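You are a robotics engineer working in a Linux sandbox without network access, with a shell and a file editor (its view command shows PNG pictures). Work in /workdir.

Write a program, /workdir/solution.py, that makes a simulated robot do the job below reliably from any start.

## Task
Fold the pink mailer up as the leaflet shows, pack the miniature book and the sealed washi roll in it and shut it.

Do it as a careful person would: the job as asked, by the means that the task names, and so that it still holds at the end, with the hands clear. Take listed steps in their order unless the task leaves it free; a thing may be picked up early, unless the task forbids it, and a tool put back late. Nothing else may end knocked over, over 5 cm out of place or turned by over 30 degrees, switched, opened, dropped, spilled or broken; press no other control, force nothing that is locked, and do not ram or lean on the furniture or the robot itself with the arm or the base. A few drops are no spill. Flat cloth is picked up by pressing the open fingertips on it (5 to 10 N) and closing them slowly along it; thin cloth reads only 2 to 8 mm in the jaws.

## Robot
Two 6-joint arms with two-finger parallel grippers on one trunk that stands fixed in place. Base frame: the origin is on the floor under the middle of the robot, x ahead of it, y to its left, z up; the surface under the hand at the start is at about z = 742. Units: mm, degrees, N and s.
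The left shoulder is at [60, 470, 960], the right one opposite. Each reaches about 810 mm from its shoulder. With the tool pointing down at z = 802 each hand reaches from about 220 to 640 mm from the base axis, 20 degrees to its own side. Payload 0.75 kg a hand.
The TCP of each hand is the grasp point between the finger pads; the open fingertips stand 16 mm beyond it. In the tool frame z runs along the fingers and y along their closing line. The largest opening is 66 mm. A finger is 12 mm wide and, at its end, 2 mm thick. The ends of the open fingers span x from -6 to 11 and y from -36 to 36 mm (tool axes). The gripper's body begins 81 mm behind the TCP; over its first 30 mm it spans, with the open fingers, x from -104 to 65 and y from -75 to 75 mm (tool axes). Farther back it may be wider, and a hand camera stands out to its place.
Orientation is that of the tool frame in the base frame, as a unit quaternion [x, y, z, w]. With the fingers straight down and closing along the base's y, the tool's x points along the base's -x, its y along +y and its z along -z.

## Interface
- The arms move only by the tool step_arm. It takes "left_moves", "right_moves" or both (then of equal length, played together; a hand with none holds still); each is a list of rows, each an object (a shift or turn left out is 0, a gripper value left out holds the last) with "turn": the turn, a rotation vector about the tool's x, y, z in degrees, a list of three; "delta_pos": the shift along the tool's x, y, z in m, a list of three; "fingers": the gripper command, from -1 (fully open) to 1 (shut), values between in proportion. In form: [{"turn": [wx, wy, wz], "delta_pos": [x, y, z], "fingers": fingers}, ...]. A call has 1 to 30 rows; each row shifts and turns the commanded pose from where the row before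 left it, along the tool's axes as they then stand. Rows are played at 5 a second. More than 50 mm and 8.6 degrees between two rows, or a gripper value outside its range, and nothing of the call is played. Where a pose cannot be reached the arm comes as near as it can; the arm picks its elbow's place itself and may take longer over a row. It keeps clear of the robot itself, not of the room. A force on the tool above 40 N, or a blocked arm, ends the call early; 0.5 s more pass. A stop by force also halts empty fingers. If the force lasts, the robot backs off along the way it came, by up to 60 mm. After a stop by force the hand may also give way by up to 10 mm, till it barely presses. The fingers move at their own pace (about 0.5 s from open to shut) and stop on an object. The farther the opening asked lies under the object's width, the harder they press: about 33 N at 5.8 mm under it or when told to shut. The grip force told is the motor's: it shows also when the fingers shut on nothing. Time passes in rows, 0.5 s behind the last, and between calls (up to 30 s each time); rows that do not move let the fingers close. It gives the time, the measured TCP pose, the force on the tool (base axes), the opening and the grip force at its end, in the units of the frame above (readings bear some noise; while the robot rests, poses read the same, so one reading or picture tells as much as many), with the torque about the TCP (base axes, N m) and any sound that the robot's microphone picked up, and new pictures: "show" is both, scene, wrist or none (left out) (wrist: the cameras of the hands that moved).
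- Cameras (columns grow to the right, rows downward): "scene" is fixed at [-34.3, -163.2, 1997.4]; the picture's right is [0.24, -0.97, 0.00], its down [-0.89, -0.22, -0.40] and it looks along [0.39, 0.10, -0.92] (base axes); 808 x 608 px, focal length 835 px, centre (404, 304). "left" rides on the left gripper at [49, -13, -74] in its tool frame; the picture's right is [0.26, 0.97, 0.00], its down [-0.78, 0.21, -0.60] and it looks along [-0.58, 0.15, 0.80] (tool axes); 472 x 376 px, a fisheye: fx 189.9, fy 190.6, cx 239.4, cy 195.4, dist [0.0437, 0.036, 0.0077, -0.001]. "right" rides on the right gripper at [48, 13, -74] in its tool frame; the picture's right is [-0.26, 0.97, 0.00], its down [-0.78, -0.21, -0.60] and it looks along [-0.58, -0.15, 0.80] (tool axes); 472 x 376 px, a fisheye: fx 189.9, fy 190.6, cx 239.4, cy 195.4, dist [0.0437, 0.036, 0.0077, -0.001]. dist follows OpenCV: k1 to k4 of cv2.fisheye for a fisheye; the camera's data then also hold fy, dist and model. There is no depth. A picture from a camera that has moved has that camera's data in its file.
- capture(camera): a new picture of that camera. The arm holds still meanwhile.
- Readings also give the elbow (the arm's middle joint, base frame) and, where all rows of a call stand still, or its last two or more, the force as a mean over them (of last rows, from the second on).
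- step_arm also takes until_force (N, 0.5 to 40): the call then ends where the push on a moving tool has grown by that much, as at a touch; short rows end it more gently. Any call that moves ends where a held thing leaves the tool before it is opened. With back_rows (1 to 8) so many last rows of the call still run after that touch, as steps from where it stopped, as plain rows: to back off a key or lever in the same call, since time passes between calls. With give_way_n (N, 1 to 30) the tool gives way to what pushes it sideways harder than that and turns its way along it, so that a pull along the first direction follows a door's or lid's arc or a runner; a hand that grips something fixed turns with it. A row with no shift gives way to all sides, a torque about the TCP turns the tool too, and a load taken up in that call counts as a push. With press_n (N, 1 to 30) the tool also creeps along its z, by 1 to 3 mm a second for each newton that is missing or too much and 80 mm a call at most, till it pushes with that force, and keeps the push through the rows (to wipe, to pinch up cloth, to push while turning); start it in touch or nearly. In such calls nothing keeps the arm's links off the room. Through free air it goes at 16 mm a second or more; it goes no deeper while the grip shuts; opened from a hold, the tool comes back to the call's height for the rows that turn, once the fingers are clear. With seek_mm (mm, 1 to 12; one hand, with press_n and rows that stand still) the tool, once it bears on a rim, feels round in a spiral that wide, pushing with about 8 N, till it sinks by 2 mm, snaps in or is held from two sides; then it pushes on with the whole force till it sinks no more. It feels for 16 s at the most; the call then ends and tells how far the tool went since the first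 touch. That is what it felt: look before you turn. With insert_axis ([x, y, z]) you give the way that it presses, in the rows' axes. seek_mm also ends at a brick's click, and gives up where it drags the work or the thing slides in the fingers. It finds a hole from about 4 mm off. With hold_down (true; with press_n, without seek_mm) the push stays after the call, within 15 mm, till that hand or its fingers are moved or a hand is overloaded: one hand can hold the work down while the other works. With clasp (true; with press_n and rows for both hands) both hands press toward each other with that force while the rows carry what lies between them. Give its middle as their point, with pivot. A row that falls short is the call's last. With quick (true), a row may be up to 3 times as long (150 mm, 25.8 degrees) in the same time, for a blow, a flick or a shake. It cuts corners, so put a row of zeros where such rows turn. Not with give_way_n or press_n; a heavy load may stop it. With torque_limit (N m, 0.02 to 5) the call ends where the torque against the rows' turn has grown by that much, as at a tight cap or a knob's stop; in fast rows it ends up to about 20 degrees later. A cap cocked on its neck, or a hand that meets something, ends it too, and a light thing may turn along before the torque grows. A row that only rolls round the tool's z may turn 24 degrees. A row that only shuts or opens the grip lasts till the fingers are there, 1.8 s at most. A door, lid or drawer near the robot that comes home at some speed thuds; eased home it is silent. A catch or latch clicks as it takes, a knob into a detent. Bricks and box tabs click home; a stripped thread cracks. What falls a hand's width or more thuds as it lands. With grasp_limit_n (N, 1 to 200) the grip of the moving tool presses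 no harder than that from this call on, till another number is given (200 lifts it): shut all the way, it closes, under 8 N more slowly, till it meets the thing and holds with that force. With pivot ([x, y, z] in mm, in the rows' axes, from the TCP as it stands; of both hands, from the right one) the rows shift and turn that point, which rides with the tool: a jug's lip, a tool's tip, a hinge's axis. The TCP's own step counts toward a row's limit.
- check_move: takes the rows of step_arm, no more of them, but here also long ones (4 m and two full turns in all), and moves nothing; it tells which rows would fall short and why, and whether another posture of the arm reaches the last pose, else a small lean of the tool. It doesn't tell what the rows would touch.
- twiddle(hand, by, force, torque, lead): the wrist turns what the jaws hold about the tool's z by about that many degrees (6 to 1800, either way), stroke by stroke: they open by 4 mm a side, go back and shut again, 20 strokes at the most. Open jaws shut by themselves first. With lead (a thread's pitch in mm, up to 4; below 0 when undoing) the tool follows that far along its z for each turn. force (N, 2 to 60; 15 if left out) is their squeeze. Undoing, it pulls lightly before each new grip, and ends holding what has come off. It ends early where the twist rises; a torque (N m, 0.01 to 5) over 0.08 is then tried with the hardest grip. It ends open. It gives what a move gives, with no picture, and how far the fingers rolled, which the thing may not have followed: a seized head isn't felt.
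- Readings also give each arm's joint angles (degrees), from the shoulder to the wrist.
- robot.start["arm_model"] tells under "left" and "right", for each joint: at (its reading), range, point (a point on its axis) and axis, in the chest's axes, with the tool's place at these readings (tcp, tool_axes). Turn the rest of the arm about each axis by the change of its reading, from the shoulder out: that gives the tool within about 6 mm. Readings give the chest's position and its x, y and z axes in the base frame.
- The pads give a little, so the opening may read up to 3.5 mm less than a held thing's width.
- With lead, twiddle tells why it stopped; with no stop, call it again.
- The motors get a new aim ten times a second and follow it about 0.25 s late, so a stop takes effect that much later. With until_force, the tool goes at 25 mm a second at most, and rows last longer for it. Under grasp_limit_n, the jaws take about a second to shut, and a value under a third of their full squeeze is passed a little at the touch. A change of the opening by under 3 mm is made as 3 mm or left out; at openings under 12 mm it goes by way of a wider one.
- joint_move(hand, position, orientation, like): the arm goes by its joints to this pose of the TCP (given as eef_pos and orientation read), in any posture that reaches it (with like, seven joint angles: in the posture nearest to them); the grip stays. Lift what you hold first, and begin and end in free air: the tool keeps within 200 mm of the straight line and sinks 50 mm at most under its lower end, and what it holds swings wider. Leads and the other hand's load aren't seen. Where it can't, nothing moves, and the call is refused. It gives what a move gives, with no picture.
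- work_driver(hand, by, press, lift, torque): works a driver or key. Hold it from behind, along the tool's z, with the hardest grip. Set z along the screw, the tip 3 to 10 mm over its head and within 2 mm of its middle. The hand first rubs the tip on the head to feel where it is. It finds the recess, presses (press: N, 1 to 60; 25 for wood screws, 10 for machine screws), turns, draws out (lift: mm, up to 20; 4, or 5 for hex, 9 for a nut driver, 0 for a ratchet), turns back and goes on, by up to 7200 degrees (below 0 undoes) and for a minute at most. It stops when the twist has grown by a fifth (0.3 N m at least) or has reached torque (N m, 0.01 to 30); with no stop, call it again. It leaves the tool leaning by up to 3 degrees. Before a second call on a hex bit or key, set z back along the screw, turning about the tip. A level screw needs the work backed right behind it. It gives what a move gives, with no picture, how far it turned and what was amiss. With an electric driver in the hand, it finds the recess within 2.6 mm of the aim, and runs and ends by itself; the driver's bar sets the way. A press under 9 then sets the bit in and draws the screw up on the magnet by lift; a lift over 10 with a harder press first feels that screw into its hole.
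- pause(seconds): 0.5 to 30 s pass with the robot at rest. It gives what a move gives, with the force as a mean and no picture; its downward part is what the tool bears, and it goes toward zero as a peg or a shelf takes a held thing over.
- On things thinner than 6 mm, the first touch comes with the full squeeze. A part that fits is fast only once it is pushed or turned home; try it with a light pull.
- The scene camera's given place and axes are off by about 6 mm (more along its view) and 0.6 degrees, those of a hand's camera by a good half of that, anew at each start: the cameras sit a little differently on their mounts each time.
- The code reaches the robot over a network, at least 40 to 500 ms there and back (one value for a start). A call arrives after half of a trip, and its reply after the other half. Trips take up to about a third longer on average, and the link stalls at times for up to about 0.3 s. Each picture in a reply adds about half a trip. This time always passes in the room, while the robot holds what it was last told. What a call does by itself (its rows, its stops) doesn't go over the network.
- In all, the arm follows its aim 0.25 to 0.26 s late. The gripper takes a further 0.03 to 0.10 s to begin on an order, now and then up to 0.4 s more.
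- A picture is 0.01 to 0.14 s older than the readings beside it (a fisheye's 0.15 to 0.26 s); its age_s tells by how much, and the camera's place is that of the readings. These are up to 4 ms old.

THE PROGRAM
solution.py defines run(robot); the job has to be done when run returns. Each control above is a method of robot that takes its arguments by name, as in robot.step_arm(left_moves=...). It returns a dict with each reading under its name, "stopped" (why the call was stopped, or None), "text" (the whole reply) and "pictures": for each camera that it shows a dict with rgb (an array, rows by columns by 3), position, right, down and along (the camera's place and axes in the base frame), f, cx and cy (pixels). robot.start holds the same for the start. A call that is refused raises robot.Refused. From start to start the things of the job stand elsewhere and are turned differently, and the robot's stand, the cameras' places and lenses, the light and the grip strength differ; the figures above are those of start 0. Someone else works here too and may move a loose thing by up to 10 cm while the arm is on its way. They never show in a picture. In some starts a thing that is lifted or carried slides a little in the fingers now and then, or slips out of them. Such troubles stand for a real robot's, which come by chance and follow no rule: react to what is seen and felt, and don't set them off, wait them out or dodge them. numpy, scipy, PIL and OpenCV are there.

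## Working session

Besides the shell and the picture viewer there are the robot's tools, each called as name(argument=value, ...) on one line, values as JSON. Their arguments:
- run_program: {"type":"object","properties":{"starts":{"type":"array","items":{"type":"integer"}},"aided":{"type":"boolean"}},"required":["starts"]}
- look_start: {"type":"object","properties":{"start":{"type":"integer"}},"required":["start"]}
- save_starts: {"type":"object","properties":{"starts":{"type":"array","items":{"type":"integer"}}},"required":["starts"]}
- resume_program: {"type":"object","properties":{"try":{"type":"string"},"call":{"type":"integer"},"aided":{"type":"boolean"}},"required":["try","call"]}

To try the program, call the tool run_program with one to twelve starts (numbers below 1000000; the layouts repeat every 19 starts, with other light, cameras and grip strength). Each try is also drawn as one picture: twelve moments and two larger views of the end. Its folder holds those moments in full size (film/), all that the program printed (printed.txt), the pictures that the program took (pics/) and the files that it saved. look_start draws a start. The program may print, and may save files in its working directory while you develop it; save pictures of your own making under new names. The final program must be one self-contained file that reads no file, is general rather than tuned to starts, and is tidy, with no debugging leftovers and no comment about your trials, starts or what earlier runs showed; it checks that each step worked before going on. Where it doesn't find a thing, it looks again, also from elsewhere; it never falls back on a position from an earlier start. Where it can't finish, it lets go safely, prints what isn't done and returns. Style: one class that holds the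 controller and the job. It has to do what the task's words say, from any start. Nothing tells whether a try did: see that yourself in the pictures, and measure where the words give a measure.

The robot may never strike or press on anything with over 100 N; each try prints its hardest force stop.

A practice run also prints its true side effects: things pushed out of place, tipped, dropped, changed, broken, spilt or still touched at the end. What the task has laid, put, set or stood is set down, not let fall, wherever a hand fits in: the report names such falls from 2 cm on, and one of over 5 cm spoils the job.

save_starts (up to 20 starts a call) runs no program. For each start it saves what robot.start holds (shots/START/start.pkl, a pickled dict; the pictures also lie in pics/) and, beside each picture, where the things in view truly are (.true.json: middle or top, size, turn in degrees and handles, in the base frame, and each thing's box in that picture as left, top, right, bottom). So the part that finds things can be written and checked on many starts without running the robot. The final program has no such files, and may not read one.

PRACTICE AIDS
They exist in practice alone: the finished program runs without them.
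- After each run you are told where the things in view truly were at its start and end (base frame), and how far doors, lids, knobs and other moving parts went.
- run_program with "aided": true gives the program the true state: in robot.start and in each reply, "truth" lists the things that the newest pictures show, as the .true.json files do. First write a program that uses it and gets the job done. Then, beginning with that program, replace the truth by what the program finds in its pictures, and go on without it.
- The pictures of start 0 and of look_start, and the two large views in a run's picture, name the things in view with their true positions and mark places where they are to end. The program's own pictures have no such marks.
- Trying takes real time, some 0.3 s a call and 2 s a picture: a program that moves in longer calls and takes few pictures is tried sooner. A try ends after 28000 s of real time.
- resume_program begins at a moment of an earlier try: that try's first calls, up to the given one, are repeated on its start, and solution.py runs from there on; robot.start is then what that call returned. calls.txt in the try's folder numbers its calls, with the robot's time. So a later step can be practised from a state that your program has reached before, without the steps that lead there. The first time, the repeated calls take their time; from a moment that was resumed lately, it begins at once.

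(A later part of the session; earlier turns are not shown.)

run_program(starts=[108,109,110,111,112,113,114,115,116,117,118])

```text
start 108: the program ran to its end; ended at 1232 s after 638 calls; force stops 0; side effects: none; picture: runs/077_start108/film.png
truly, at the start (base frame, mm): pink mailer middle [345.0, -8.0, 743.0], turned -97.0 degrees; miniature book middle [524.0, -312.0, 751.0], turned -14.0 degrees; pink mailer inside top [349.0, -9.0, 745.0], turned -97.0 degrees; sealed washi roll middle [512.0, 159.0, 750.0], turned -100.0 degrees; pink mailer left wall top middle [362.0, 141.0, 743.0], turned to 0.0 degrees (shut 90.0, open 0.0); pink mailer left outer wall middle [359.0, 109.0, 743.0], turned to -0.0 degrees (shut 90.0, open 0.0); pink mailer left inner wall middle [366.0, 174.0, 743.0], turned to 0.0 degrees (shut 90.0, open 0.0); pink mailer right inner wall middle [323.0, -190.0, 743.0], turned to 0.0 degrees (shut 90.0, open 0.0); pink mailer left front ear middle [276.0, 109.0, 743.0], turned to -0.0 degrees (shut 90.0, open 0.0); pink mailer right wall top middle [327.0, -158.0, 743.0], turned to 0.0 degrees (shut 90.0, open 0.0); pink mailer right outer wall middle [331.0, -126.0, 743.0], turned to -0.0 degrees (shut 90.0, open 0.0); pink mailer left back ear middle [439.0, 90.0, 743.0], turned to 0.0 degrees (shut 90.0, open 0.0); pink mailer right back ear middle [414.0, -126.0, 743.0], turned to 0.0 degrees (shut 90.0, open 0.0); folded blue t-shirt middle [369.0, 320.0, 773.0], turned -89.0 degrees; pink mailer front wall middle [262.0, 1.0, 743.0], turned to 0.0 degrees (shut 90.0, open 0.0); pink mailer right front ear middle [251.0, -107.0, 743.0], turned to -0.0 degrees (shut 90.0, open 0.0)
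truly, at the end (base frame, mm): folded blue t-shirt middle [369.0, 320.0, 773.0], turned -89.0 degrees; folded blue t-shirt middle [379.0, 325.0, 752.0], turned -91.0 degrees; pink mailer left wall top middle [376.0, 67.0, 803.0], turned to 80.8 degrees (shut 90.0, open 0.0); pink mailer left outer wall middle [376.0, 71.0, 773.0], turned to 89.6 degrees (shut 90.0, open 0.0); pink mailer left inner wall middle [376.0, 64.0, 775.0], turned to 98.5 degrees (shut 90.0, open 0.0); pink mailer left lid wing middle [376.0, 59.0, 779.0], turned to 89.0 degrees (shut 90.0, open 0.0); pink mailer right wall top middle [366.0, -103.0, 803.0], turned to 81.1 degrees (shut 90.0, open 0.0); pink mailer lid middle [372.0, -18.0, 800.0], turned to 91.5 degrees (shut 90.0, open 0.0); pink mailer right outer wall middle [366.0, -106.0, 773.0], turned to 89.6 degrees (shut 90.0, open 0.0); pink mailer front wall middle [317.0, -15.0, 773.0], turned to 89.3 degrees (shut 90.0, open 0.0); pink mailer tuck flap middle [320.0, -15.0, 772.0], turned to 88.1 degrees (shut 90.0, open 0.0); pink mailer right front ear middle [336.0, -101.0, 772.0], turned to 89.5 degrees (shut 90.0, open 0.0); pink mailer right inner wall middle [367.0, -99.0, 775.0], turned to 98.1 degrees (shut 90.0, open 0.0); pink mailer right lid wing middle [368.0, -95.0, 779.0], turned to 89.0 degrees (shut 90.0, open 0.0); pink mailer back wall middle [424.0, -21.0, 773.0], turned to 91.0 degrees (shut 90.0, open 0.0); yellow napkin middle [612.0, 284.0, 766.0], its own corners [[637.0, 380.0, 768.0], [604.0, 279.0, 742.0], [666.0, 184.0, 742.0], [678.0, 350.0, 742.0]], 29% lying open
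truly, parts that move: pink mailer left wall top turns from 90 (shut) to 0 (open) degrees: 0 at the start, -0.7 to 98.3 on the way, 80.8 at the end; pink mailer left outer wall turns from 90 (shut) to 0 (open) degrees: -0 at the start, -0.5 to 90.8 on the way, 89.6 at the end; pink mailer left inner wall turns from 90 (shut) to 0 (open) degrees: 0 at the start, -0.2 to 109.4 on the way, 98.5 at the end; pink mailer right inner wall turns from 90 (shut) to 0 (open) degrees: 0 at the start, -0.1 to 109 on the way, 98.1 at the end; pink mailer left front ear turns from 90 (shut) to 0 (open) degrees: -0 at the start, -33.5 to 172 on the way, 89.5 at the end; pink mailer right wall top turns from 90 (shut) to 0 (open) degrees: 0 at the start, -2.3 to 93.1 on the way, 81.1 at the end; pink mailer right outer wall turns from 90 (shut) to 0 (open) degrees: -0 at the start, -6 to 90.5 on the way, 89.6 at the end; pink mailer left back ear turns from 90 (shut) to 0 (open) degrees: 0 at the start, -34.4 to 172 on the way, 89.5 at the end
The mailer is folded, packed and shut.

start 109: the program ran to its end; ended at 1338 s after 644 calls; force stops 0; side effects: none; picture: runs/077_start109/film.png
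truly, at the start (base frame, mm): pink mailer middle [335.0, 109.0, 743.0], turned -108.0 degrees; miniature book middle [468.0, -151.0, 751.0], turned 114.0 degrees; pink mailer inside top [339.0, 108.0, 745.0], turned -108.0 degrees; sealed washi roll middle [546.0, 258.0, 750.0], turned -86.0 degrees; pink mailer right back ear middle [381.0, -19.0, 743.0], turned to 0.0 degrees (shut 90.0, open 0.0); pink mailer right wall top middle [290.0, -34.0, 743.0], turned to 0.0 degrees (shut 90.0, open 0.0); pink mailer right outer wall middle [300.0, -3.0, 743.0], turned to -0.0 degrees (shut 90.0, open 0.0); pink mailer right inner wall middle [280.0, -65.0, 743.0], turned to 0.0 degrees (shut 90.0, open 0.0); pink mailer right lid wing middle [464.0, -35.0, 743.0], turned to 0.0 degrees (shut 90.0, open 0.0); folded blue t-shirt middle [369.0, 420.0, 773.0], turned -89.0 degrees; pink mailer back wall middle [415.0, 84.0, 743.0], turned to -0.0 degrees (shut 90.0, open 0.0); pink mailer right front ear middle [224.0, 31.0, 743.0], turned to -0.0 degrees (shut 90.0, open 0.0); folded blue t-shirt middle [379.0, 425.0, 752.0], turned -91.0 degrees; pink mailer lid middle [493.0, 59.0, 743.0], turned to -0.0 degrees (shut 90.0, open 0.0); pink mailer left inner wall middle [391.0, 284.0, 743.0], turned to 0.0 degrees (shut 90.0, open 0.0); pink mailer front wall middle [256.0, 135.0, 743.0], turned to 0.0 degrees (shut 90.0, open 0.0)
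truly, at the end (base frame, mm): pink mailer left wall top middle [380.0, 84.0, 803.0], turned to 82.2 degrees (shut 90.0, open 0.0); pink mailer left outer wall middle [380.0, 87.0, 773.0], turned to 89.6 degrees (shut 90.0, open 0.0); pink mailer left inner wall middle [380.0, 80.0, 774.0], turned to 97.1 degrees (shut 90.0, open 0.0); pink mailer left lid wing middle [381.0, 76.0, 779.0], turned to 89.6 degrees (shut 90.0, open 0.0); folded blue t-shirt middle [369.0, 420.0, 773.0], turned -89.0 degrees; folded blue t-shirt middle [379.0, 425.0, 752.0], turned -91.0 degrees; pink mailer lid middle [380.0, -1.0, 800.0], turned to 91.5 degrees (shut 90.0, open 0.0); purple album page middle [474.0, -505.0, 756.0], turned -90.0 degrees; pink mailer front wall middle [325.0, 0.0, 773.0], turned to 89.3 degrees (shut 90.0, open 0.0); pink mailer tuck flap middle [328.0, 0.0, 772.0], turned to 88.1 degrees (shut 90.0, open 0.0); pink mailer right wall top middle [378.0, -86.0, 803.0], turned to 79.8 degrees (shut 90.0, open 0.0); pink mailer right outer wall middle [378.0, -90.0, 773.0], turned to 89.6 degrees (shut 90.0, open 0.0); pink mailer right front ear middle [348.0, -86.0, 772.0], turned to 89.5 degrees (shut 90.0, open 0.0); pink mailer back wall middle [433.0, -2.0, 773.0], turned to 91.0 degrees (shut 90.0, open 0.0); pink mailer right inner wall middle [378.0, -82.0, 775.0], turned to 99.4 degrees (shut 90.0, open 0.0); pink mailer right lid wing middle [379.0, -78.0, 779.0], turned to 89.8 degrees (shut 90.0, open 0.0)
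truly, parts that move: pink mailer right back ear turns from 90 (shut) to 0 (open) degrees: 0 at the start, -38.7 to 172 on the way, 89.5 at the end; pink mailer right wall top turns from 90 (shut) to 0 (open) degrees: 0 at the start, -2.9 to 93.4 on the way, 79.8 at the end; pink mailer right outer wall turns from 90 (shut) to 0 (open) degrees: -0 at the start, -5.9 to 90.6 on the way, 89.6 at the end; pink mailer right inner wall turns from 90 (shut) to 0 (open) degrees: 0 at the start, 0 to 110.7 on the way, 99.4 at the end; pink mailer right lid wing turns from 90 (shut) to 0 (open) degrees: 0 at the start, -9.9 to 167.2 on the way, 89.8 at the end; pink mailer back wall turns from 90 (shut) to 0 (open) degrees: -0 at the start, -0.2 to 151.9 on the way, 91 at the end; pink mailer right front ear turns from 90 (shut) to 0 (open) degrees: -0 at the start, -34.5 to 172 on the way, 89.5 at the end; pink mailer lid turns from 90 (shut) to 0 (open) degrees: -0 at the start, -1.6 to 91.5 on the way, 91.5 at the end
The mailer is folded, packed and shut.

start 110: the program ran to its end; ended at 1096 s after 637 calls; force stops 0; side effects: none; picture: runs/077_start110/film.png
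truly, at the start (base frame, mm): pink mailer middle [325.0, 6.0, 743.0], turned -105.0 degrees; miniature book middle [511.0, -215.0, 751.0], turned -108.0 degrees; pink mailer inside top [328.0, 5.0, 745.0], turned -105.0 degrees; sealed washi roll middle [535.0, 164.0, 750.0], turned -69.0 degrees; pink mailer left wall top middle [364.0, 151.0, 743.0], turned to 0.0 degrees (shut 90.0, open 0.0); pink mailer left outer wall middle [356.0, 120.0, 743.0], turned to -0.0 degrees (shut 90.0, open 0.0); pink mailer left inner wall middle [373.0, 183.0, 743.0], turned to 0.0 degrees (shut 90.0, open 0.0); pink mailer left back ear middle [432.0, 89.0, 743.0], turned to 0.0 degrees (shut 90.0, open 0.0); pink mailer left front ear middle [274.0, 132.0, 743.0], turned to -0.0 degrees (shut 90.0, open 0.0); pink mailer right outer wall middle [293.0, -108.0, 743.0], turned to -0.0 degrees (shut 90.0, open 0.0); pink mailer right back ear middle [375.0, -121.0, 743.0], turned to 0.0 degrees (shut 90.0, open 0.0); pink mailer right wall top middle [285.0, -140.0, 743.0], turned to 0.0 degrees (shut 90.0, open 0.0); pink mailer left lid wing middle [511.0, 57.0, 743.0], turned to 0.0 degrees (shut 90.0, open 0.0); pink mailer right inner wall middle [276.0, -171.0, 743.0], turned to 0.0 degrees (shut 90.0, open 0.0); pink mailer back wall middle [405.0, -16.0, 743.0], turned to -0.0 degrees (shut 90.0, open 0.0); pink mailer right front ear middle [217.0, -77.0, 743.0], turned to -0.0 degrees (shut 90.0, open 0.0)
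truly, at the end (base frame, mm): pink mailer left wall top middle [370.0, 84.0, 803.0], turned to 81.8 degrees (shut 90.0, open 0.0); folded blue t-shirt middle [369.0, 370.0, 773.0], turned -89.0 degrees; pink mailer left outer wall middle [370.0, 87.0, 773.0], turned to 89.6 degrees (shut 90.0, open 0.0); pink mailer left inner wall middle [369.0, 80.0, 774.0], turned to 97.4 degrees (shut 90.0, open 0.0); pink mailer left lid wing middle [370.0, 76.0, 779.0], turned to 89.0 degrees (shut 90.0, open 0.0); folded blue t-shirt middle [379.0, 374.0, 752.0], turned -91.0 degrees; pink mailer lid middle [368.0, -1.0, 800.0], turned to 91.5 degrees (shut 90.0, open 0.0); pink mailer right wall top middle [365.0, -86.0, 803.0], turned to 80.4 degrees (shut 90.0, open 0.0); pink mailer front wall middle [313.0, 0.0, 773.0], turned to 89.3 degrees (shut 90.0, open 0.0); pink mailer tuck flap middle [316.0, 0.0, 772.0], turned to 88.1 degrees (shut 90.0, open 0.0); pink mailer right outer wall middle [365.0, -90.0, 773.0], turned to 89.6 degrees (shut 90.0, open 0.0); pink mailer back wall middle [421.0, -3.0, 773.0], turned to 91.0 degrees (shut 90.0, open 0.0); pink mailer right front ear middle [335.0, -86.0, 772.0], turned to 89.5 degrees (shut 90.0, open 0.0); pink mailer right inner wall middle [365.0, -83.0, 775.0], turned to 98.8 degrees (shut 90.0, open 0.0); purple album page middle [474.0, -555.0, 756.0], turned -90.0 degrees; yellow napkin middle [612.0, 333.0, 766.0], its own corners [[638.0, 430.0, 768.0], [605.0, 328.0, 742.0], [666.0, 234.0, 742.0], [678.0, 399.0, 742.0]], 29% lying open
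truly, parts that move: pink mailer left wall top turns from 90 (shut) to 0 (open) degrees: 0 at the start, 0 to 96.7 on the way, 81.8 at the end; pink mailer left outer wall turns from 90 (shut) to 0 (open) degrees: -0 at the start, -0.3 to 90.9 on the way, 89.6 at the end; pink mailer left inner wall turns from 90 (shut) to 0 (open) degrees: 0 at the start, 0 to 109.4 on the way, 97.4 at the end; pink mailer left back ear turns from 90 (shut) to 0 (open) degrees: 0 at the start, -33.8 to 172 on the way, 89.5 at the end; pink mailer left front ear turns from 90 (shut) to 0 (open) degrees: -0 at the start, -30.1 to 172 on the way, 89.5 at the end; pink mailer right outer wall turns from 90 (shut) to 0 (open) degrees: -0 at the start, -6.3 to 90.5 on the way, 89.6 at the end; pink mailer right back ear turns from 90 (shut) to 0 (open) degrees: 0 at the start, -34.2 to 172 on the way, 89.5 at the end; pink mailer right wall top turns from 90 (shut) to 0 (open) degrees: 0 at the start, -1.8 to 96.3 on the way, 80.4 at the end
The mailer is folded, packed and shut.

start 111: the program ran to its end; ended at 1088 s after 632 calls; force stops 0; side effects: none; picture: runs/077_start111/film.png
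truly, at the start (base frame, mm): pink mailer middle [285.0, -51.0, 743.0], turned -90.0 degrees; miniature book middle [503.0, -255.0, 751.0], turned -17.0 degrees; pink mailer inside top [289.0, -51.0, 745.0], turned -90.0 degrees; sealed washi roll middle [479.0, 155.0, 750.0], turned -80.0 degrees; pink mailer left back ear middle [367.0, 57.0, 743.0], turned to 0.0 degrees (shut 90.0, open 0.0); pink mailer left wall top middle [286.0, 100.0, 743.0], turned to 0.0 degrees (shut 90.0, open 0.0); pink mailer left outer wall middle [285.0, 67.0, 743.0], turned to -0.0 degrees (shut 90.0, open 0.0); pink mailer left inner wall middle [286.0, 132.0, 743.0], turned to 0.0 degrees (shut 90.0, open 0.0); pink mailer left lid wing middle [451.0, 46.0, 743.0], turned to 0.0 degrees (shut 90.0, open 0.0); pink mailer back wall middle [368.0, -52.0, 743.0], turned to -0.0 degrees (shut 90.0, open 0.0); pink mailer left front ear middle [203.0, 58.0, 743.0], turned to -0.0 degrees (shut 90.0, open 0.0); pink mailer lid middle [450.0, -52.0, 743.0], turned to -0.0 degrees (shut 90.0, open 0.0); pink mailer front wall middle [201.0, -51.0, 743.0], turned to -0.0 degrees (shut 90.0, open 0.0); folded blue t-shirt middle [369.0, 320.0, 773.0], turned -89.0 degrees; pink mailer right inner wall middle [283.0, -234.0, 743.0], turned to 0.0 degrees (shut 90.0, open 0.0); pink mailer right lid wing middle [450.0, -151.0, 743.0], turned to 0.0 degrees (shut 90.0, open 0.0)
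truly, at the end (base frame, mm): folded blue t-shirt middle [369.0, 320.0, 773.0], turned -89.0 degrees; folded blue t-shirt middle [379.0, 324.0, 752.0], turned -91.0 degrees; pink mailer left wall top middle [374.0, 79.0, 803.0], turned to 81.4 degrees (shut 90.0, open 0.0); pink mailer left outer wall middle [374.0, 83.0, 773.0], turned to 89.6 degrees (shut 90.0, open 0.0); pink mailer left inner wall middle [374.0, 76.0, 775.0], turned to 97.8 degrees (shut 90.0, open 0.0); pink mailer left lid wing middle [374.0, 71.0, 779.0], turned to 90.0 degrees (shut 90.0, open 0.0); pink mailer lid middle [369.0, -6.0, 800.0], turned to 91.5 degrees (shut 90.0, open 0.0); pink mailer right wall top middle [363.0, -91.0, 803.0], turned to 80.4 degrees (shut 90.0, open 0.0); pink mailer front wall middle [314.0, -2.0, 773.0], turned to 89.3 degrees (shut 90.0, open 0.0); pink mailer tuck flap middle [317.0, -2.0, 772.0], turned to 88.1 degrees (shut 90.0, open 0.0); pink mailer right outer wall middle [362.0, -94.0, 773.0], turned to 89.6 degrees (shut 90.0, open 0.0); pink mailer right front ear middle [332.0, -89.0, 772.0], turned to 89.5 degrees (shut 90.0, open 0.0); pink mailer right inner wall middle [363.0, -87.0, 775.0], turned to 98.8 degrees (shut 90.0, open 0.0); pink mailer right lid wing middle [364.0, -83.0, 779.0], turned to 89.0 degrees (shut 90.0, open 0.0); pink mailer back wall middle [422.0, -9.0, 773.0], turned to 91.0 degrees (shut 90.0, open 0.0); yellow napkin middle [612.0, 283.0, 766.0], its own corners [[638.0, 380.0, 768.0], [605.0, 278.0, 742.0], [666.0, 184.0, 742.0], [678.0, 349.0, 742.0]], 29% lying open
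truly, parts that move: pink mailer left back ear turns from 90 (shut) to 0 (open) degrees: 0 at the start, -36.1 to 172 on the way, 89.5 at the end; pink mailer left wall top turns from 90 (shut) to 0 (open) degrees: 0 at the start, -0.1 to 98.1 on the way, 81.4 at the end; pink mailer left outer wall turns from 90 (shut) to 0 (open) degrees: -0 at the start, -1.1 to 91 on the way, 89.6 at the end; pink mailer left inner wall turns from 90 (shut) to 0 (open) degrees: 0 at the start, 0 to 109.2 on the way, 97.8 at the end; pink mailer left lid wing turns from 90 (shut) to 0 (open) degrees: 0 at the start, 0 to 168.5 on the way, 90 at the end; pink mailer back wall turns from 90 (shut) to 0 (open) degrees: -0 at the start, -0 to 151.4 on the way, 91 at the end; pink mailer left front ear turns from 90 (shut) to 0 (open) degrees: -0 at the start, -30.3 to 172 on the way, 89.5 at the end; pink mailer lid turns from 90 (shut) to 0 (open) degrees: -0 at the start, -1.3 to 91.5 on the way, 91.5 at the end
The mailer is folded, packed and shut.

start 112: the program ran to its end; ended at 1271 s after 674 calls; force stops 0; side effects: none; picture: runs/077_start112/film.png
truly, at the start (base frame, mm): pink mailer middle [301.0, 24.0, 743.0], turned -102.0 degrees; miniature book middle [428.0, -258.0, 751.0], turned 142.0 degrees; pink mailer inside top [305.0, 24.0, 745.0], turned -102.0 degrees; sealed washi roll middle [550.0, 189.0, 750.0], turned -94.0 degrees; pink mailer right back ear middle [359.0, -99.0, 743.0], turned to 0.0 degrees (shut 90.0, open 0.0); pink mailer right outer wall middle [276.0, -91.0, 743.0], turned to -0.0 degrees (shut 90.0, open 0.0); pink mailer right wall top middle [269.0, -123.0, 743.0], turned to 0.0 degrees (shut 90.0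, open 0.0); pink mailer right inner wall middle [263.0, -155.0, 743.0], turned to 0.0 degrees (shut 90.0, open 0.0); pink mailer right lid wing middle [443.0, -107.0, 743.0], turned to 0.0 degrees (shut 90.0, open 0.0); pink mailer left outer wall middle [326.0, 140.0, 743.0], turned to -0.0 degrees (shut 90.0, open 0.0); pink mailer left wall top middle [332.0, 172.0, 743.0], turned to 0.0 degrees (shut 90.0, open 0.0); pink mailer back wall middle [383.0, 7.0, 743.0], turned to -0.0 degrees (shut 90.0, open 0.0); pink mailer left inner wall middle [339.0, 204.0, 743.0], turned to 0.0 degrees (shut 90.0, open 0.0); pink mailer left front ear middle [243.0, 148.0, 743.0], turned to -0.0 degrees (shut 90.0, open 0.0); pink mailer right front ear middle [198.0, -65.0, 743.0], turned to -0.0 degrees (shut 90.0, open 0.0); pink mailer left back ear middle [404.0, 114.0, 743.0], turned to 0.0 degrees (shut 90.0, open 0.0)
truly, at the end (base frame, mm): pink mailer left wall top middle [377.0, 79.0, 803.0], turned to 82.5 degrees (shut 90.0, open 0.0); folded blue t-shirt middle [369.0, 370.0, 773.0], turned -89.0 degrees; pink mailer left outer wall middle [377.0, 82.0, 773.0], turned to 89.6 degrees (shut 90.0, open 0.0); pink mailer left inner wall middle [377.0, 75.0, 774.0], turned to 96.8 degrees (shut 90.0, open 0.0); pink mailer left lid wing middle [378.0, 71.0, 779.0], turned to 89.6 degrees (shut 90.0, open 0.0); folded blue t-shirt middle [379.0, 374.0, 752.0], turned -91.0 degrees; pink mailer lid middle [376.0, -6.0, 800.0], turned to 91.5 degrees (shut 90.0, open 0.0); pink mailer right wall top middle [374.0, -91.0, 803.0], turned to 81.2 degrees (shut 90.0, open 0.0); pink mailer front wall middle [321.0, -5.0, 773.0], turned to 89.3 degrees (shut 90.0,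 open 0.0); pink mailer tuck flap middle [324.0, -5.0, 772.0], turned to 88.1 degrees (shut 90.0, open 0.0); pink mailer right outer wall middle [374.0, -95.0, 773.0], turned to 89.6 degrees (shut 90.0, open 0.0); pink mailer right front ear middle [343.0, -91.0, 772.0], turned to 89.5 degrees (shut 90.0, open 0.0); pink mailer right inner wall middle [374.0, -88.0, 775.0], turned to 98.0 degrees (shut 90.0, open 0.0); pink mailer right lid wing middle [375.0, -83.0, 779.0], turned to 90.4 degrees (shut 90.0, open 0.0); pink mailer back wall middle [429.0, -7.0, 773.0], turned to 91.0 degrees (shut 90.0, open 0.0); purple album page middle [474.0, -555.0, 756.0], turned -90.0 degrees
truly, parts that move: pink mailer right back ear turns from 90 (shut) to 0 (open) degrees: 0 at the start, -34 to 172 on the way, 89.5 at the end; pink mailer right outer wall turns from 90 (shut) to 0 (open) degrees: -0 at the start, -6.2 to 90.6 on the way, 89.6 at the end; pink mailer right wall top turns from 90 (shut) to 0 (open) degrees: 0 at the start, -1.9 to 94.3 on the way, 81.2 at the end; pink mailer right inner wall turns from 90 (shut) to 0 (open) degrees: 0 at the start, 0 to 110.6 on the way, 98 at the end; pink mailer right lid wing turns from 90 (shut) to 0 (open) degrees: 0 at the start, -9.5 to 163.2 on the way, 90.4 at the end; pink mailer left outer wall turns from 90 (shut) to 0 (open) degrees: -0 at the start, -0.4 to 90.8 on the way, 89.6 at the end; pink mailer left wall top turns from 90 (shut) to 0 (open) degrees: 0 at the start, -0.2 to 98.7 on the way, 82.5 at the end; pink mailer back wall turns from 90 (shut) to 0 (open) degrees: -0 at the start, -0 to 150.7 on the way, 91 at the end
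The mailer is folded, packed and shut.

start 113: the program ran to its end; ended at 1202 s after 636 calls; force stops 0; side effects: none; picture: runs/077_start113/film.png
truly, at the start (base frame, mm): pink mailer middle [310.0, -105.0, 743.0], turned -67.0 degrees; miniature book middle [481.0, -353.0, 751.0], turned -67.0 degrees; pink mailer inside top [314.0, -103.0, 745.0], turned -67.0 degrees; sealed washi roll middle [542.0, 108.0, 750.0], turned -106.0 degrees; pink mailer right inner wall middle [381.0, -274.0, 743.0], turned to 0.0 degrees (shut 90.0, open 0.0); pink mailer right wall top middle [369.0, -244.0, 743.0], turned to 0.0 degrees (shut 90.0, open 0.0); pink mailer right outer wall middle [356.0, -214.0, 743.0], turned to -0.0 degrees (shut 90.0, open 0.0); pink mailer right back ear middle [428.0, -173.0, 743.0], turned to 0.0 degrees (shut 90.0, open 0.0); pink mailer right front ear middle [277.0, -237.0, 743.0], turned to -0.0 degrees (shut 90.0, open 0.0); pink mailer right lid wing middle [501.0, -131.0, 743.0], turned to 0.0 degrees (shut 90.0, open 0.0); pink mailer back wall middle [387.0, -72.0, 743.0], turned to -0.0 degrees (shut 90.0, open 0.0); pink mailer front wall middle [233.0, -137.0, 743.0], turned to 0.0 degrees (shut 90.0, open 0.0); blue t-shirt middle [667.0, -386.0, 774.0], its own corners (two of the hem, then the upper outer ends) [[588.0, -390.0, 743.0], [660.0, -382.0, 743.0], [716.0, -484.0, 743.0], [612.0, -309.0, 743.0]], the middle of its top edge [751.0, -408.0, 747.0], 20% lying open; pink mailer lid middle [462.0, -41.0, 743.0], turned to -0.0 degrees (shut 90.0, open 0.0); pink mailer tuck flap middle [534.0, -10.0, 743.0], turned to -0.0 degrees (shut 90.0, open 0.0); pink mailer left back ear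 middle [343.0, 27.0, 743.0], turned to 0.0 degrees (shut 90.0, open 0.0)
truly, at the end (base frame, mm): folded blue t-shirt middle [369.0, 270.0, 773.0], turned -89.0 degrees; folded blue t-shirt middle [379.0, 274.0, 752.0], turned -91.0 degrees; pink mailer left wall top middle [369.0, 78.0, 803.0], turned to 82.2 degrees (shut 90.0, open 0.0); pink mailer left outer wall middle [369.0, 81.0, 773.0], turned to 89.6 degrees (shut 90.0, open 0.0); pink mailer left inner wall middle [369.0, 74.0, 774.0], turned to 97.1 degrees (shut 90.0, open 0.0); pink mailer left lid wing middle [370.0, 70.0, 779.0], turned to 89.1 degrees (shut 90.0, open 0.0); pink mailer lid middle [367.0, -7.0, 800.0], turned to 91.5 degrees (shut 90.0, open 0.0); pink mailer right wall top middle [363.0, -93.0, 803.0], turned to 81.2 degrees (shut 90.0, open 0.0); pink mailer front wall middle [312.0, -6.0, 773.0], turned to 89.3 degrees (shut 90.0, open 0.0); pink mailer tuck flap middle [315.0, -6.0, 772.0], turned to 88.1 degrees (shut 90.0, open 0.0); pink mailer right outer wall middle [363.0, -96.0, 773.0], turned to 89.6 degrees (shut 90.0, open 0.0); pink mailer right front ear middle [333.0, -91.0, 772.0], turned to 89.5 degrees (shut 90.0, open 0.0); pink mailer right inner wall middle [363.0, -89.0, 775.0], turned to 98.0 degrees (shut 90.0, open 0.0); pink mailer back wall middle [420.0, -9.0, 773.0], turned to 91.0 degrees (shut 90.0, open 0.0); yellow napkin middle [612.0, 233.0, 766.0], its own corners [[638.0, 330.0, 768.0], [605.0, 228.0, 742.0], [666.0, 134.0, 742.0], [678.0, 299.0, 742.0]], 29% lying open; blue t-shirt middle [667.0, -386.0, 774.0], its own corners (two of the hem, then the upper outer ends) [[588.0, -390.0, 743.0], [660.0, -382.0, 743.0], [716.0, -484.0,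 743.0], [612.0, -309.0, 743.0]], the middle of its top edge [751.0, -408.0, 747.0], 20% lying open
truly, parts that move: pink mailer right inner wall turns from 90 (shut) to 0 (open) degrees: 0 at the start, 0 to 110.4 on the way, 98 at the end; pink mailer right wall top turns from 90 (shut) to 0 (open) degrees: 0 at the start, -2.1 to 97.1 on the way, 81.2 at the end; pink mailer right outer wall turns from 90 (shut) to 0 (open) degrees: -0 at the start, -6.4 to 90.5 on the way, 89.6 at the end; pink mailer right back ear turns from 90 (shut) to 0 (open) degrees: 0 at the start, -35.9 to 172 on the way, 89.5 at the end; pink mailer right front ear turns from 90 (shut) to 0 (open) degrees: -0 at the start, -33.5 to 172 on the way, 89.5 at the end; pink mailer right lid wing turns from 90 (shut) to 0 (open) degrees: 0 at the start, -10.1 to 164.4 on the way, 89 at the end; pink mailer back wall turns from 90 (shut) to 0 (open) degrees: -0 at the start, -0 to 151.3 on the way, 91 at the end; pink mailer front wall turns from 90 (shut) to 0 (open) degrees: 0 at the start, 0 to 151.1 on the way, 89.3 at the end
The mailer is folded, packed and shut.

start 114: the program ran to its end; ended at 1207 s after 645 calls; force stops 0; side effects: none; picture: runs/077_start114/film.png
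truly, at the start (base frame, mm): pink mailer middle [341.0, 9.0, 743.0], turned -105.0 degrees; miniature book middle [458.0, -277.0, 751.0], turned -5.0 degrees; pink mailer inside top [345.0, 8.0, 745.0], turned -105.0 degrees; sealed washi roll middle [524.0, 143.0, 750.0], turned -107.0 degrees; pink mailer right back ear middle [393.0, -117.0, 743.0], turned to 0.0 degrees (shut 90.0, open 0.0); pink mailer right inner wall middle [294.0, -168.0, 743.0], turned to 0.0 degrees (shut 90.0, open 0.0); pink mailer right wall top middle [303.0, -137.0, 743.0], turned to 0.0 degrees (shut 90.0, open 0.0); pink mailer left inner wall middle [387.0, 186.0, 743.0], turned to 0.0 degrees (shut 90.0, open 0.0); pink mailer left wall top middle [379.0, 155.0, 743.0], turned to 0.0 degrees (shut 90.0, open 0.0); pink mailer right outer wall middle [311.0, -105.0, 743.0], turned to -0.0 degrees (shut 90.0, open 0.0); pink mailer left outer wall middle [371.0, 123.0, 743.0], turned to -0.0 degrees (shut 90.0, open 0.0); pink mailer right lid wing middle [476.0, -128.0, 743.0], turned to 0.0 degrees (shut 90.0, open 0.0); folded blue t-shirt middle [369.0, 320.0, 773.0], turned -89.0 degrees; pink mailer left front ear middle [289.0, 135.0, 743.0], turned to -0.0 degrees (shut 90.0, open 0.0); pink mailer left back ear middle [448.0, 93.0, 743.0], turned to 0.0 degrees (shut 90.0, open 0.0); folded blue t-shirt middle [379.0, 324.0, 752.0], turned -91.0 degrees
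truly, at the end (base frame, mm): folded blue t-shirt middle [369.0, 320.0, 773.0], turned -89.0 degrees; folded blue t-shirt middle [379.0, 324.0, 752.0], turned -91.0 degrees; pink mailer left wall top middle [376.0, 80.0, 803.0], turned to 84.6 degrees (shut 90.0, open 0.0); pink mailer left outer wall middle [376.0, 84.0, 773.0], turned to 89.6 degrees (shut 90.0, open 0.0); pink mailer left inner wall middle [376.0, 77.0, 774.0], turned to 95.0 degrees (shut 90.0, open 0.0); pink mailer left lid wing middle [377.0, 73.0, 779.0], turned to 88.7 degrees (shut 90.0, open 0.0); pink mailer lid middle [374.0, -5.0, 800.0], turned to 91.5 degrees (shut 90.0, open 0.0); pink mailer right wall top middle [372.0, -90.0, 803.0], turned to 81.5 degrees (shut 90.0, open 0.0); pink mailer front wall middle [320.0, -3.0, 773.0], turned to 89.4 degrees (shut 90.0, open 0.0); pink mailer tuck flap middle [323.0, -3.0, 772.0], turned to 88.1 degrees (shut 90.0, open 0.0); pink mailer right outer wall middle [371.0, -93.0, 773.0], turned to 89.6 degrees (shut 90.0, open 0.0); pink mailer right front ear middle [341.0, -89.0, 772.0], turned to 89.5 degrees (shut 90.0, open 0.0); pink mailer right inner wall middle [372.0, -86.0, 775.0], turned to 97.7 degrees (shut 90.0, open 0.0); pink mailer back wall middle [427.0, -6.0, 773.0], turned to 91.0 degrees (shut 90.0, open 0.0); pink mailer right lid wing middle [373.0, -82.0, 779.0], turned to 89.0 degrees (shut 90.0, open 0.0); yellow napkin middle [612.0, 283.0, 766.0], its own corners [[638.0, 380.0, 768.0], [605.0, 278.0, 742.0], [666.0, 184.0, 742.0], [678.0, 349.0, 742.0]], 29% lying open
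truly, parts that move: pink mailer right back ear turns from 90 (shut) to 0 (open) degrees: 0 at the start, -36.6 to 172 on the way, 89.5 at the end; pink mailer right inner wall turns from 90 (shut) to 0 (open) degrees: 0 at the start, 0 to 109.7 on the way, 97.7 at the end; pink mailer right wall top turns from 90 (shut) to 0 (open) degrees: 0 at the start, -2 to 98.9 on the way, 81.5 at the end; pink mailer left inner wall turns from 90 (shut) to 0 (open) degrees: 0 at the start, -0.1 to 110.2 on the way, 95 at the end; pink mailer left wall top turns from 90 (shut) to 0 (open) degrees: 0 at the start, -0.7 to 97.9 on the way, 84.6 at the end; pink mailer right outer wall turns from 90 (shut) to 0 (open) degrees: -0 at the start, -6.8 to 90.6 on the way, 89.6 at the end; pink mailer left outer wall turns from 90 (shut) to 0 (open) degrees: -0 at the start, -0.1 to 90.9 on the way, 89.6 at the end; pink mailer right lid wing turns from 90 (shut) to 0 (open) degrees: 0 at the start, -9.3 to 166.2 on the way, 89 at the end
The mailer is folded, packed and shut.

start 115: the program ran to its end; ended at 1324 s after 654 calls; force stops 0; side effects: none; picture: runs/077_start115/film.png
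truly, at the start (base frame, mm): pink mailer middle [318.0, 32.0, 743.0], turned -83.0 degrees; miniature book middle [523.0, -151.0, 751.0], turned 172.0 degrees; pink mailer inside top [322.0, 32.0, 745.0], turned -83.0 degrees; sealed washi roll middle [498.0, 223.0, 750.0], turned -109.0 degrees; pink mailer right wall top middle [337.0, -118.0, 743.0], turned to 0.0 degrees (shut 90.0, open 0.0); pink mailer right inner wall middle [341.0, -150.0, 743.0], turned to 0.0 degrees (shut 90.0, open 0.0); pink mailer right outer wall middle [333.0, -85.0, 743.0], turned to -0.0 degrees (shut 90.0, open 0.0); pink mailer right front ear middle [250.0, -86.0, 743.0], turned to -0.0 degrees (shut 90.0, open 0.0); pink mailer right back ear middle [413.0, -66.0, 743.0], turned to 0.0 degrees (shut 90.0, open 0.0); pink mailer left inner wall middle [296.0, 213.0, 743.0], turned to 0.0 degrees (shut 90.0, open 0.0); pink mailer left wall top middle [300.0, 181.0, 743.0], turned to 0.0 degrees (shut 90.0, open 0.0); pink mailer left back ear middle [386.0, 150.0, 743.0], turned to 0.0 degrees (shut 90.0, open 0.0); pink mailer left outer wall middle [304.0, 149.0, 743.0], turned to -0.0 degrees (shut 90.0, open 0.0); pink mailer front wall middle [236.0, 22.0, 743.0], turned to 0.0 degrees (shut 90.0, open 0.0); pink mailer back wall middle [401.0, 42.0, 743.0], turned to -0.0 degrees (shut 90.0, open 0.0); pink mailer right lid wing middle [495.0, -46.0, 743.0], turned to 0.0 degrees (shut 90.0, open 0.0)
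truly, at the end (base frame, mm): pink mailer left wall top middle [375.0, 85.0, 803.0], turned to 82.0 degrees (shut 90.0, open 0.0); pink mailer left outer wall middle [375.0, 89.0, 773.0], turned to 89.6 degrees (shut 90.0, open 0.0); pink mailer left inner wall middle [375.0, 82.0, 774.0], turned to 97.2 degrees (shut 90.0, open 0.0); pink mailer left lid wing middle [376.0, 78.0, 779.0], turned to 89.0 degrees (shut 90.0, open 0.0); folded blue t-shirt middle [369.0, 420.0, 773.0], turned -89.0 degrees; folded blue t-shirt middle [379.0, 424.0, 752.0], turned -91.0 degrees; pink mailer lid middle [372.0, 0.0, 800.0], turned to 91.5 degrees (shut 90.0, open 0.0); pink mailer right wall top middle [368.0, -85.0, 803.0], turned to 80.5 degrees (shut 90.0, open 0.0); purple album page middle [474.0, -505.0, 756.0], turned -90.0 degrees; pink mailer front wall middle [317.0, 2.0, 773.0], turned to 89.3 degrees (shut 90.0, open 0.0); pink mailer tuck flap middle [320.0, 2.0, 772.0], turned to 88.1 degrees (shut 90.0, open 0.0); pink mailer right outer wall middle [368.0, -88.0, 773.0], turned to 89.6 degrees (shut 90.0, open 0.0); pink mailer right front ear middle [338.0, -84.0, 772.0], turned to 89.5 degrees (shut 90.0, open 0.0); pink mailer right inner wall middle [368.0, -81.0, 775.0], turned to 98.7 degrees (shut 90.0, open 0.0); pink mailer right lid wing middle [369.0, -76.0, 779.0], turned to 90.7 degrees (shut 90.0, open 0.0); pink mailer back wall middle [425.0, -2.0, 773.0], turned to 91.0 degrees (shut 90.0, open 0.0)
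truly, parts that move: pink mailer right wall top turns from 90 (shut) to 0 (open) degrees: 0 at the start, -1.9 to 93.3 on the way, 80.5 at the end; pink mailer right inner wall turns from 90 (shut) to 0 (open) degrees: 0 at the start, 0 to 110.3 on the way, 98.7 at the end; pink mailer right outer wall turns from 90 (shut) to 0 (open) degrees: -0 at the start, -5.8 to 90.6 on the way, 89.6 at the end; pink mailer right front ear turns from 90 (shut) to 0 (open) degrees: -0 at the start, -31.4 to 172 on the way, 89.5 at the end; pink mailer right back ear turns from 90 (shut) to 0 (open) degrees: 0 at the start, -38.4 to 172 on the way, 89.5 at the end; pink mailer left inner wall turns from 90 (shut) to 0 (open) degrees: 0 at the start, -0.1 to 105.2 on the way, 97.2 at the end; pink mailer left wall top turns from 90 (shut) to 0 (open) degrees: 0 at the start, -0.1 to 98 on the way, 82 at the end; pink mailer left back ear turns from 90 (shut) to 0 (open) degrees: 0 at the start, -38.1 to 172 on the way, 89.5 at the end
The mailer is folded, packed and shut.

start 116: the program ran to its end; ended at 1292 s after 665 calls; force stops 0; side effects: none; picture: runs/077_start116/film.png
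truly, at the start (base frame, mm): pink mailer middle [308.0, -104.0, 743.0], turned -69.0 degrees; miniature book middle [392.0, -404.0, 751.0], turned 53.0 degrees; pink mailer inside top [312.0, -102.0, 745.0], turned -69.0 degrees; sealed washi roll middle [551.0, 99.0, 750.0], turned -120.0 degrees; pink mailer left back ear middle [346.0, 27.0, 743.0], turned to 0.0 degrees (shut 90.0, open 0.0); pink mailer left lid wing middle [428.0, 48.0, 743.0], turned to 0.0 degrees (shut 90.0, open 0.0); pink mailer left wall top middle [254.0, 37.0, 743.0], turned to 0.0 degrees (shut 90.0, open 0.0); pink mailer left outer wall middle [266.0, 7.0, 743.0], turned to -0.0 degrees (shut 90.0, open 0.0); pink mailer left inner wall middle [242.0, 67.0, 743.0], turned to 0.0 degrees (shut 90.0, open 0.0); pink mailer back wall middle [386.0, -73.0, 743.0], turned to -0.0 degrees (shut 90.0, open 0.0); pink mailer lid middle [463.0, -44.0, 743.0], turned to -0.0 degrees (shut 90.0, open 0.0); pink mailer left front ear middle [193.0, -32.0, 743.0], turned to -0.0 degrees (shut 90.0, open 0.0); folded blue t-shirt middle [369.0, 270.0, 773.0], turned -89.0 degrees; pink mailer tuck flap middle [536.0, -16.0, 743.0], turned to -0.0 degrees (shut 90.0, open 0.0); folded blue t-shirt middle [379.0, 274.0, 752.0], turned -91.0 degrees; pink mailer front wall middle [231.0, -133.0, 743.0], turned to 0.0 degrees (shut 90.0, open 0.0)
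truly, at the end (base frame, mm): folded blue t-shirt middle [369.0, 270.0, 773.0], turned -89.0 degrees; folded blue t-shirt middle [379.0, 274.0, 752.0], turned -91.0 degrees; pink mailer left wall top middle [372.0, 76.0, 803.0], turned to 83.9 degrees (shut 90.0, open 0.0); pink mailer left outer wall middle [372.0, 80.0, 773.0], turned to 89.6 degrees (shut 90.0, open 0.0); pink mailer left inner wall middle [372.0, 73.0, 774.0], turned to 95.3 degrees (shut 90.0, open 0.0); pink mailer left lid wing middle [373.0, 68.0, 779.0], turned to 90.7 degrees (shut 90.0, open 0.0); pink mailer lid middle [373.0, -9.0, 800.0], turned to 91.5 degrees (shut 90.0, open 0.0); pink mailer right wall top middle [372.0, -94.0, 803.0], turned to 80.8 degrees (shut 90.0, open 0.0); pink mailer right outer wall middle [373.0, -97.0, 773.0], turned to 89.6 degrees (shut 90.0, open 0.0); pink mailer front wall middle [318.0, -9.0, 773.0], turned to 89.3 degrees (shut 90.0, open 0.0); pink mailer tuck flap middle [321.0, -9.0, 772.0], turned to 88.1 degrees (shut 90.0, open 0.0); pink mailer right front ear middle [342.0, -94.0, 772.0], turned to 89.5 degrees (shut 90.0, open 0.0); pink mailer right inner wall middle [372.0, -90.0, 775.0], turned to 98.4 degrees (shut 90.0, open 0.0); pink mailer right lid wing middle [373.0, -86.0, 779.0], turned to 89.0 degrees (shut 90.0, open 0.0); pink mailer back wall middle [426.0, -9.0, 773.0], turned to 91.0 degrees (shut 90.0, open 0.0); yellow napkin middle [612.0, 233.0, 766.0], its own corners [[638.0, 330.0, 768.0], [605.0, 228.0, 742.0], [666.0, 134.0, 742.0], [679.0, 299.0, 742.0]], 29% lying open
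truly, parts that move: pink mailer left back ear turns from 90 (shut) to 0 (open) degrees: 0 at the start, -36.4 to 172 on the way, 89.5 at the end; pink mailer left lid wing turns from 90 (shut) to 0 (open) degrees: 0 at the start, 0 to 166.6 on the way, 90.7 at the end; pink mailer left wall top turns from 90 (shut) to 0 (open) degrees: 0 at the start, -0.8 to 98.8 on the way, 83.9 at the end; pink mailer left outer wall turns from 90 (shut) to 0 (open) degrees: -0 at the start, -0.2 to 90.9 on the way, 89.6 at the end; pink mailer left inner wall turns from 90 (shut) to 0 (open) degrees: 0 at the start, 0 to 109.8 on the way, 95.3 at the end; pink mailer back wall turns from 90 (shut) to 0 (open) degrees: -0 at the start, -0 to 151.4 on the way, 91 at the end; pink mailer lid turns from 90 (shut) to 0 (open) degrees: -0 at the start, -1.2 to 91.5 on the way, 91.5 at the end; pink mailer left front ear turns from 90 (shut) to 0 (open) degrees: -0 at the start, -30.1 to 172 on the way, 89.5 at the end
The mailer is folded, packed and shut.

start 117: the program ran to its end; ended at 1110 s after 637 calls; force stops 0; side effects: none; picture: runs/077_start117/film.png
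truly, at the start (base frame, mm): pink mailer middle [300.0, -2.0, 743.0], turned -72.0 degrees; miniature book middle [436.0, -261.0, 751.0], turned 31.0 degrees; pink mailer inside top [303.0, 0.0, 745.0], turned -72.0 degrees; sealed washi roll middle [512.0, 220.0, 750.0], turned -93.0 degrees; pink mailer right wall top middle [347.0, -145.0, 743.0], turned to 0.0 degrees (shut 90.0, open 0.0); pink mailer right outer wall middle [336.0, -114.0, 743.0], turned to -0.0 degrees (shut 90.0, open 0.0); pink mailer left back ear middle [344.0, 127.0, 743.0], turned to 0.0 degrees (shut 90.0, open 0.0); pink mailer right inner wall middle [357.0, -176.0, 743.0], turned to 0.0 degrees (shut 90.0, open 0.0); pink mailer right front ear middle [255.0, -130.0, 743.0], turned to -0.0 degrees (shut 90.0, open 0.0); pink mailer left outer wall middle [263.0, 111.0, 743.0], turned to -0.0 degrees (shut 90.0, open 0.0); pink mailer left wall top middle [253.0, 142.0, 743.0], turned to 0.0 degrees (shut 90.0, open 0.0); pink mailer left inner wall middle [243.0, 172.0, 743.0], turned to 0.0 degrees (shut 90.0, open 0.0); pink mailer right back ear middle [411.0, -79.0, 743.0], turned to 0.0 degrees (shut 90.0, open 0.0); pink mailer left lid wing middle [427.0, 144.0, 743.0], turned to 0.0 degrees (shut 90.0, open 0.0); pink mailer back wall middle [379.0, 24.0, 743.0], turned to -0.0 degrees (shut 90.0, open 0.0); pink mailer front wall middle [221.0, -27.0, 743.0], turned to 0.0 degrees (shut 90.0, open 0.0)
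truly, at the end (base frame, mm): pink mailer left wall top middle [371.0, 80.0, 803.0], turned to 80.4 degrees (shut 90.0, open 0.0); folded blue t-shirt middle [369.0, 370.0, 773.0], turned -89.0 degrees; pink mailer left outer wall middle [371.0, 83.0, 773.0], turned to 89.6 degrees (shut 90.0, open 0.0); pink mailer left inner wall middle [371.0, 76.0, 775.0], turned to 98.8 degrees (shut 90.0, open 0.0); pink mailer left lid wing middle [372.0, 72.0, 779.0], turned to 89.0 degrees (shut 90.0, open 0.0); folded blue t-shirt middle [379.0, 374.0, 752.0], turned -91.0 degrees; pink mailer lid middle [369.0, -6.0, 800.0], turned to 91.4 degrees (shut 90.0, open 0.0); pink mailer right wall top middle [367.0, -91.0, 803.0], turned to 81.0 degrees (shut 90.0, open 0.0); pink mailer front wall middle [314.0, -4.0, 773.0], turned to 89.3 degrees (shut 90.0, open 0.0); pink mailer tuck flap middle [318.0, -4.0, 772.0], turned to 88.1 degrees (shut 90.0, open 0.0); pink mailer right outer wall middle [367.0, -94.0, 773.0], turned to 89.6 degrees (shut 90.0, open 0.0); pink mailer right front ear middle [336.0, -90.0, 772.0], turned to 89.5 degrees (shut 90.0, open 0.0); pink mailer back wall middle [422.0, -7.0, 773.0], turned to 91.1 degrees (shut 90.0, open 0.0); pink mailer right inner wall middle [367.0, -87.0, 775.0], turned to 98.2 degrees (shut 90.0, open 0.0); pink mailer right lid wing middle [368.0, -83.0, 779.0], turned to 89.0 degrees (shut 90.0, open 0.0); purple album page middle [474.0, -555.0, 756.0], turned -90.0 degrees
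truly, parts that move: pink mailer right wall top turns from 90 (shut) to 0 (open) degrees: 0 at the start, -2.6 to 94.3 on the way, 81 at the end; pink mailer right outer wall turns from 90 (shut) to 0 (open) degrees: -0 at the start, -5.7 to 90.5 on the way, 89.6 at the end; pink mailer left back ear turns from 90 (shut) to 0 (open) degrees: 0 at the start, -31.3 to 172 on the way, 89.5 at the end; pink mailer right inner wall turns from 90 (shut) to 0 (open) degrees: 0 at the start, 0 to 109.5 on the way, 98.2 at the end; pink mailer right front ear turns from 90 (shut) to 0 (open) degrees: -0 at the start, -31.8 to 172 on the way, 89.5 at the end; pink mailer left outer wall turns from 90 (shut) to 0 (open) degrees: -0 at the start, -0.2 to 90.8 on the way, 89.6 at the end; pink mailer left wall top turns from 90 (shut) to 0 (open) degrees: 0 at the start, -0.2 to 94.8 on the way, 80.4 at the end; pink mailer left inner wall turns from 90 (shut) to 0 (open) degrees: 0 at the start, 0 to 110 on the way, 98.8 at the end
The mailer is folded, packed and shut.

start 118: the program ran to its end; ended at 1393 s after 647 calls; force stops 0; side effects: none; picture: runs/077_start118/film.png
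truly, at the start (base frame, mm): pink mailer middle [354.0, -84.0, 743.0], turned -75.0 degrees; miniature book middle [502.0, -374.0, 751.0], turned 37.0 degrees; pink mailer inside top [358.0, -83.0, 745.0], turned -75.0 degrees; sealed washi roll middle [589.0, 106.0, 750.0], turned -93.0 degrees; pink mailer left wall top middle [316.0, 61.0, 743.0], turned to 0.0 degrees (shut 90.0, open 0.0); pink mailer left outer wall middle [324.0, 30.0, 743.0], turned to -0.0 degrees (shut 90.0, open 0.0); pink mailer left inner wall middle [307.0, 93.0, 743.0], turned to 0.0 degrees (shut 90.0, open 0.0); pink mailer left back ear middle [406.0, 42.0, 743.0], turned to 0.0 degrees (shut 90.0, open 0.0); pink mailer right inner wall middle [401.0, -261.0, 743.0], turned to 0.0 degrees (shut 90.0, open 0.0); pink mailer left front ear middle [247.0, -1.0, 743.0], turned to -0.0 degrees (shut 90.0, open 0.0); pink mailer right wall top middle [393.0, -230.0, 743.0], turned to 0.0 degrees (shut 90.0, open 0.0); pink mailer left lid wing middle [489.0, 53.0, 743.0], turned to 0.0 degrees (shut 90.0, open 0.0); pink mailer back wall middle [435.0, -63.0, 743.0], turned to -0.0 degrees (shut 90.0, open 0.0); pink mailer right outer wall middle [385.0, -199.0, 743.0], turned to -0.0 degrees (shut 90.0, open 0.0); pink mailer right front ear middle [303.0, -211.0, 743.0], turned to -0.0 degrees (shut 90.0, open 0.0); pink mailer front wall middle [274.0, -106.0, 743.0], turned to 0.0 degrees (shut 90.0, open 0.0)
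truly, at the end (base frame, mm): folded blue t-shirt middle [419.0, 270.0, 773.0], turned -89.0 degrees; folded blue t-shirt middle [429.0, 274.0, 752.0], turned -91.0 degrees; pink mailer left wall top middle [372.0, 85.0, 803.0], turned to 81.6 degrees (shut 90.0, open 0.0); pink mailer left outer wall middle [372.0, 89.0, 773.0], turned to 89.6 degrees (shut 90.0, open 0.0); pink mailer left inner wall middle [372.0, 82.0, 775.0], turned to 97.6 degrees (shut 90.0, open 0.0); pink mailer left lid wing middle [372.0, 77.0, 779.0], turned to 91.0 degrees (shut 90.0, open 0.0); pink mailer lid middle [369.0, 0.0, 800.0], turned to 91.5 degrees (shut 90.0, open 0.0); pink mailer right wall top middle [365.0, -85.0, 803.0], turned to 80.8 degrees (shut 90.0, open 0.0); pink mailer front wall middle [314.0, 3.0, 773.0], turned to 89.3 degrees (shut 90.0, open 0.0); pink mailer tuck flap middle [317.0, 2.0, 772.0], turned to 88.1 degrees (shut 90.0, open 0.0); pink mailer right outer wall middle [364.0, -88.0, 773.0], turned to 89.6 degrees (shut 90.0, open 0.0); pink mailer right inner wall middle [365.0, -81.0, 775.0], turned to 98.4 degrees (shut 90.0, open 0.0); pink mailer back wall middle [422.0, -2.0, 773.0], turned to 91.0 degrees (shut 90.0, open 0.0); pink mailer right lid wing middle [366.0, -76.0, 779.0], turned to 91.0 degrees (shut 90.0, open 0.0); yellow napkin middle [662.0, 233.0, 766.0], its own corners [[688.0, 330.0, 768.0], [655.0, 228.0, 742.0], [716.0, 134.0, 742.0], [728.0, 299.0, 742.0]], 29% lying open; blue t-shirt middle [717.0, -386.0, 774.0], its own corners (two of the hem, then the upper outer ends) [[638.0, -390.0, 743.0], [710.0, -382.0, 743.0], [766.0, -484.0, 743.0], [662.0, -309.0, 743.0]], the middle of its top edge [801.0, -408.0, 747.0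], 20% lying open
truly, parts that move: pink mailer left wall top turns from 90 (shut) to 0 (open) degrees: 0 at the start, -0.8 to 98.1 on the way, 81.6 at the end; pink mailer left outer wall turns from 90 (shut) to 0 (open) degrees: -0 at the start, -0.6 to 90.9 on the way, 89.6 at the end; pink mailer left inner wall turns from 90 (shut) to 0 (open) degrees: 0 at the start, 0 to 109.9 on the way, 97.6 at the end; pink mailer left back ear turns from 90 (shut) to 0 (open) degrees: 0 at the start, -34.4 to 172 on the way, 89.5 at the end; pink mailer right inner wall turns from 90 (shut) to 0 (open) degrees: 0 at the start, 0 to 110 on the way, 98.4 at the end; pink mailer left front ear turns from 90 (shut) to 0 (open) degrees: -0 at the start, -29.7 to 172 on the way, 89.5 at the end; pink mailer right wall top turns from 90 (shut) to 0 (open) degrees: 0 at the start, -2.2 to 94.6 on the way, 80.8 at the end; pink mailer left lid wing turns from 90 (shut) to 0 (open) degrees: 0 at the start, 0 to 167.2 on the way, 91 at the end
The mailer is folded, packed and shut.
```

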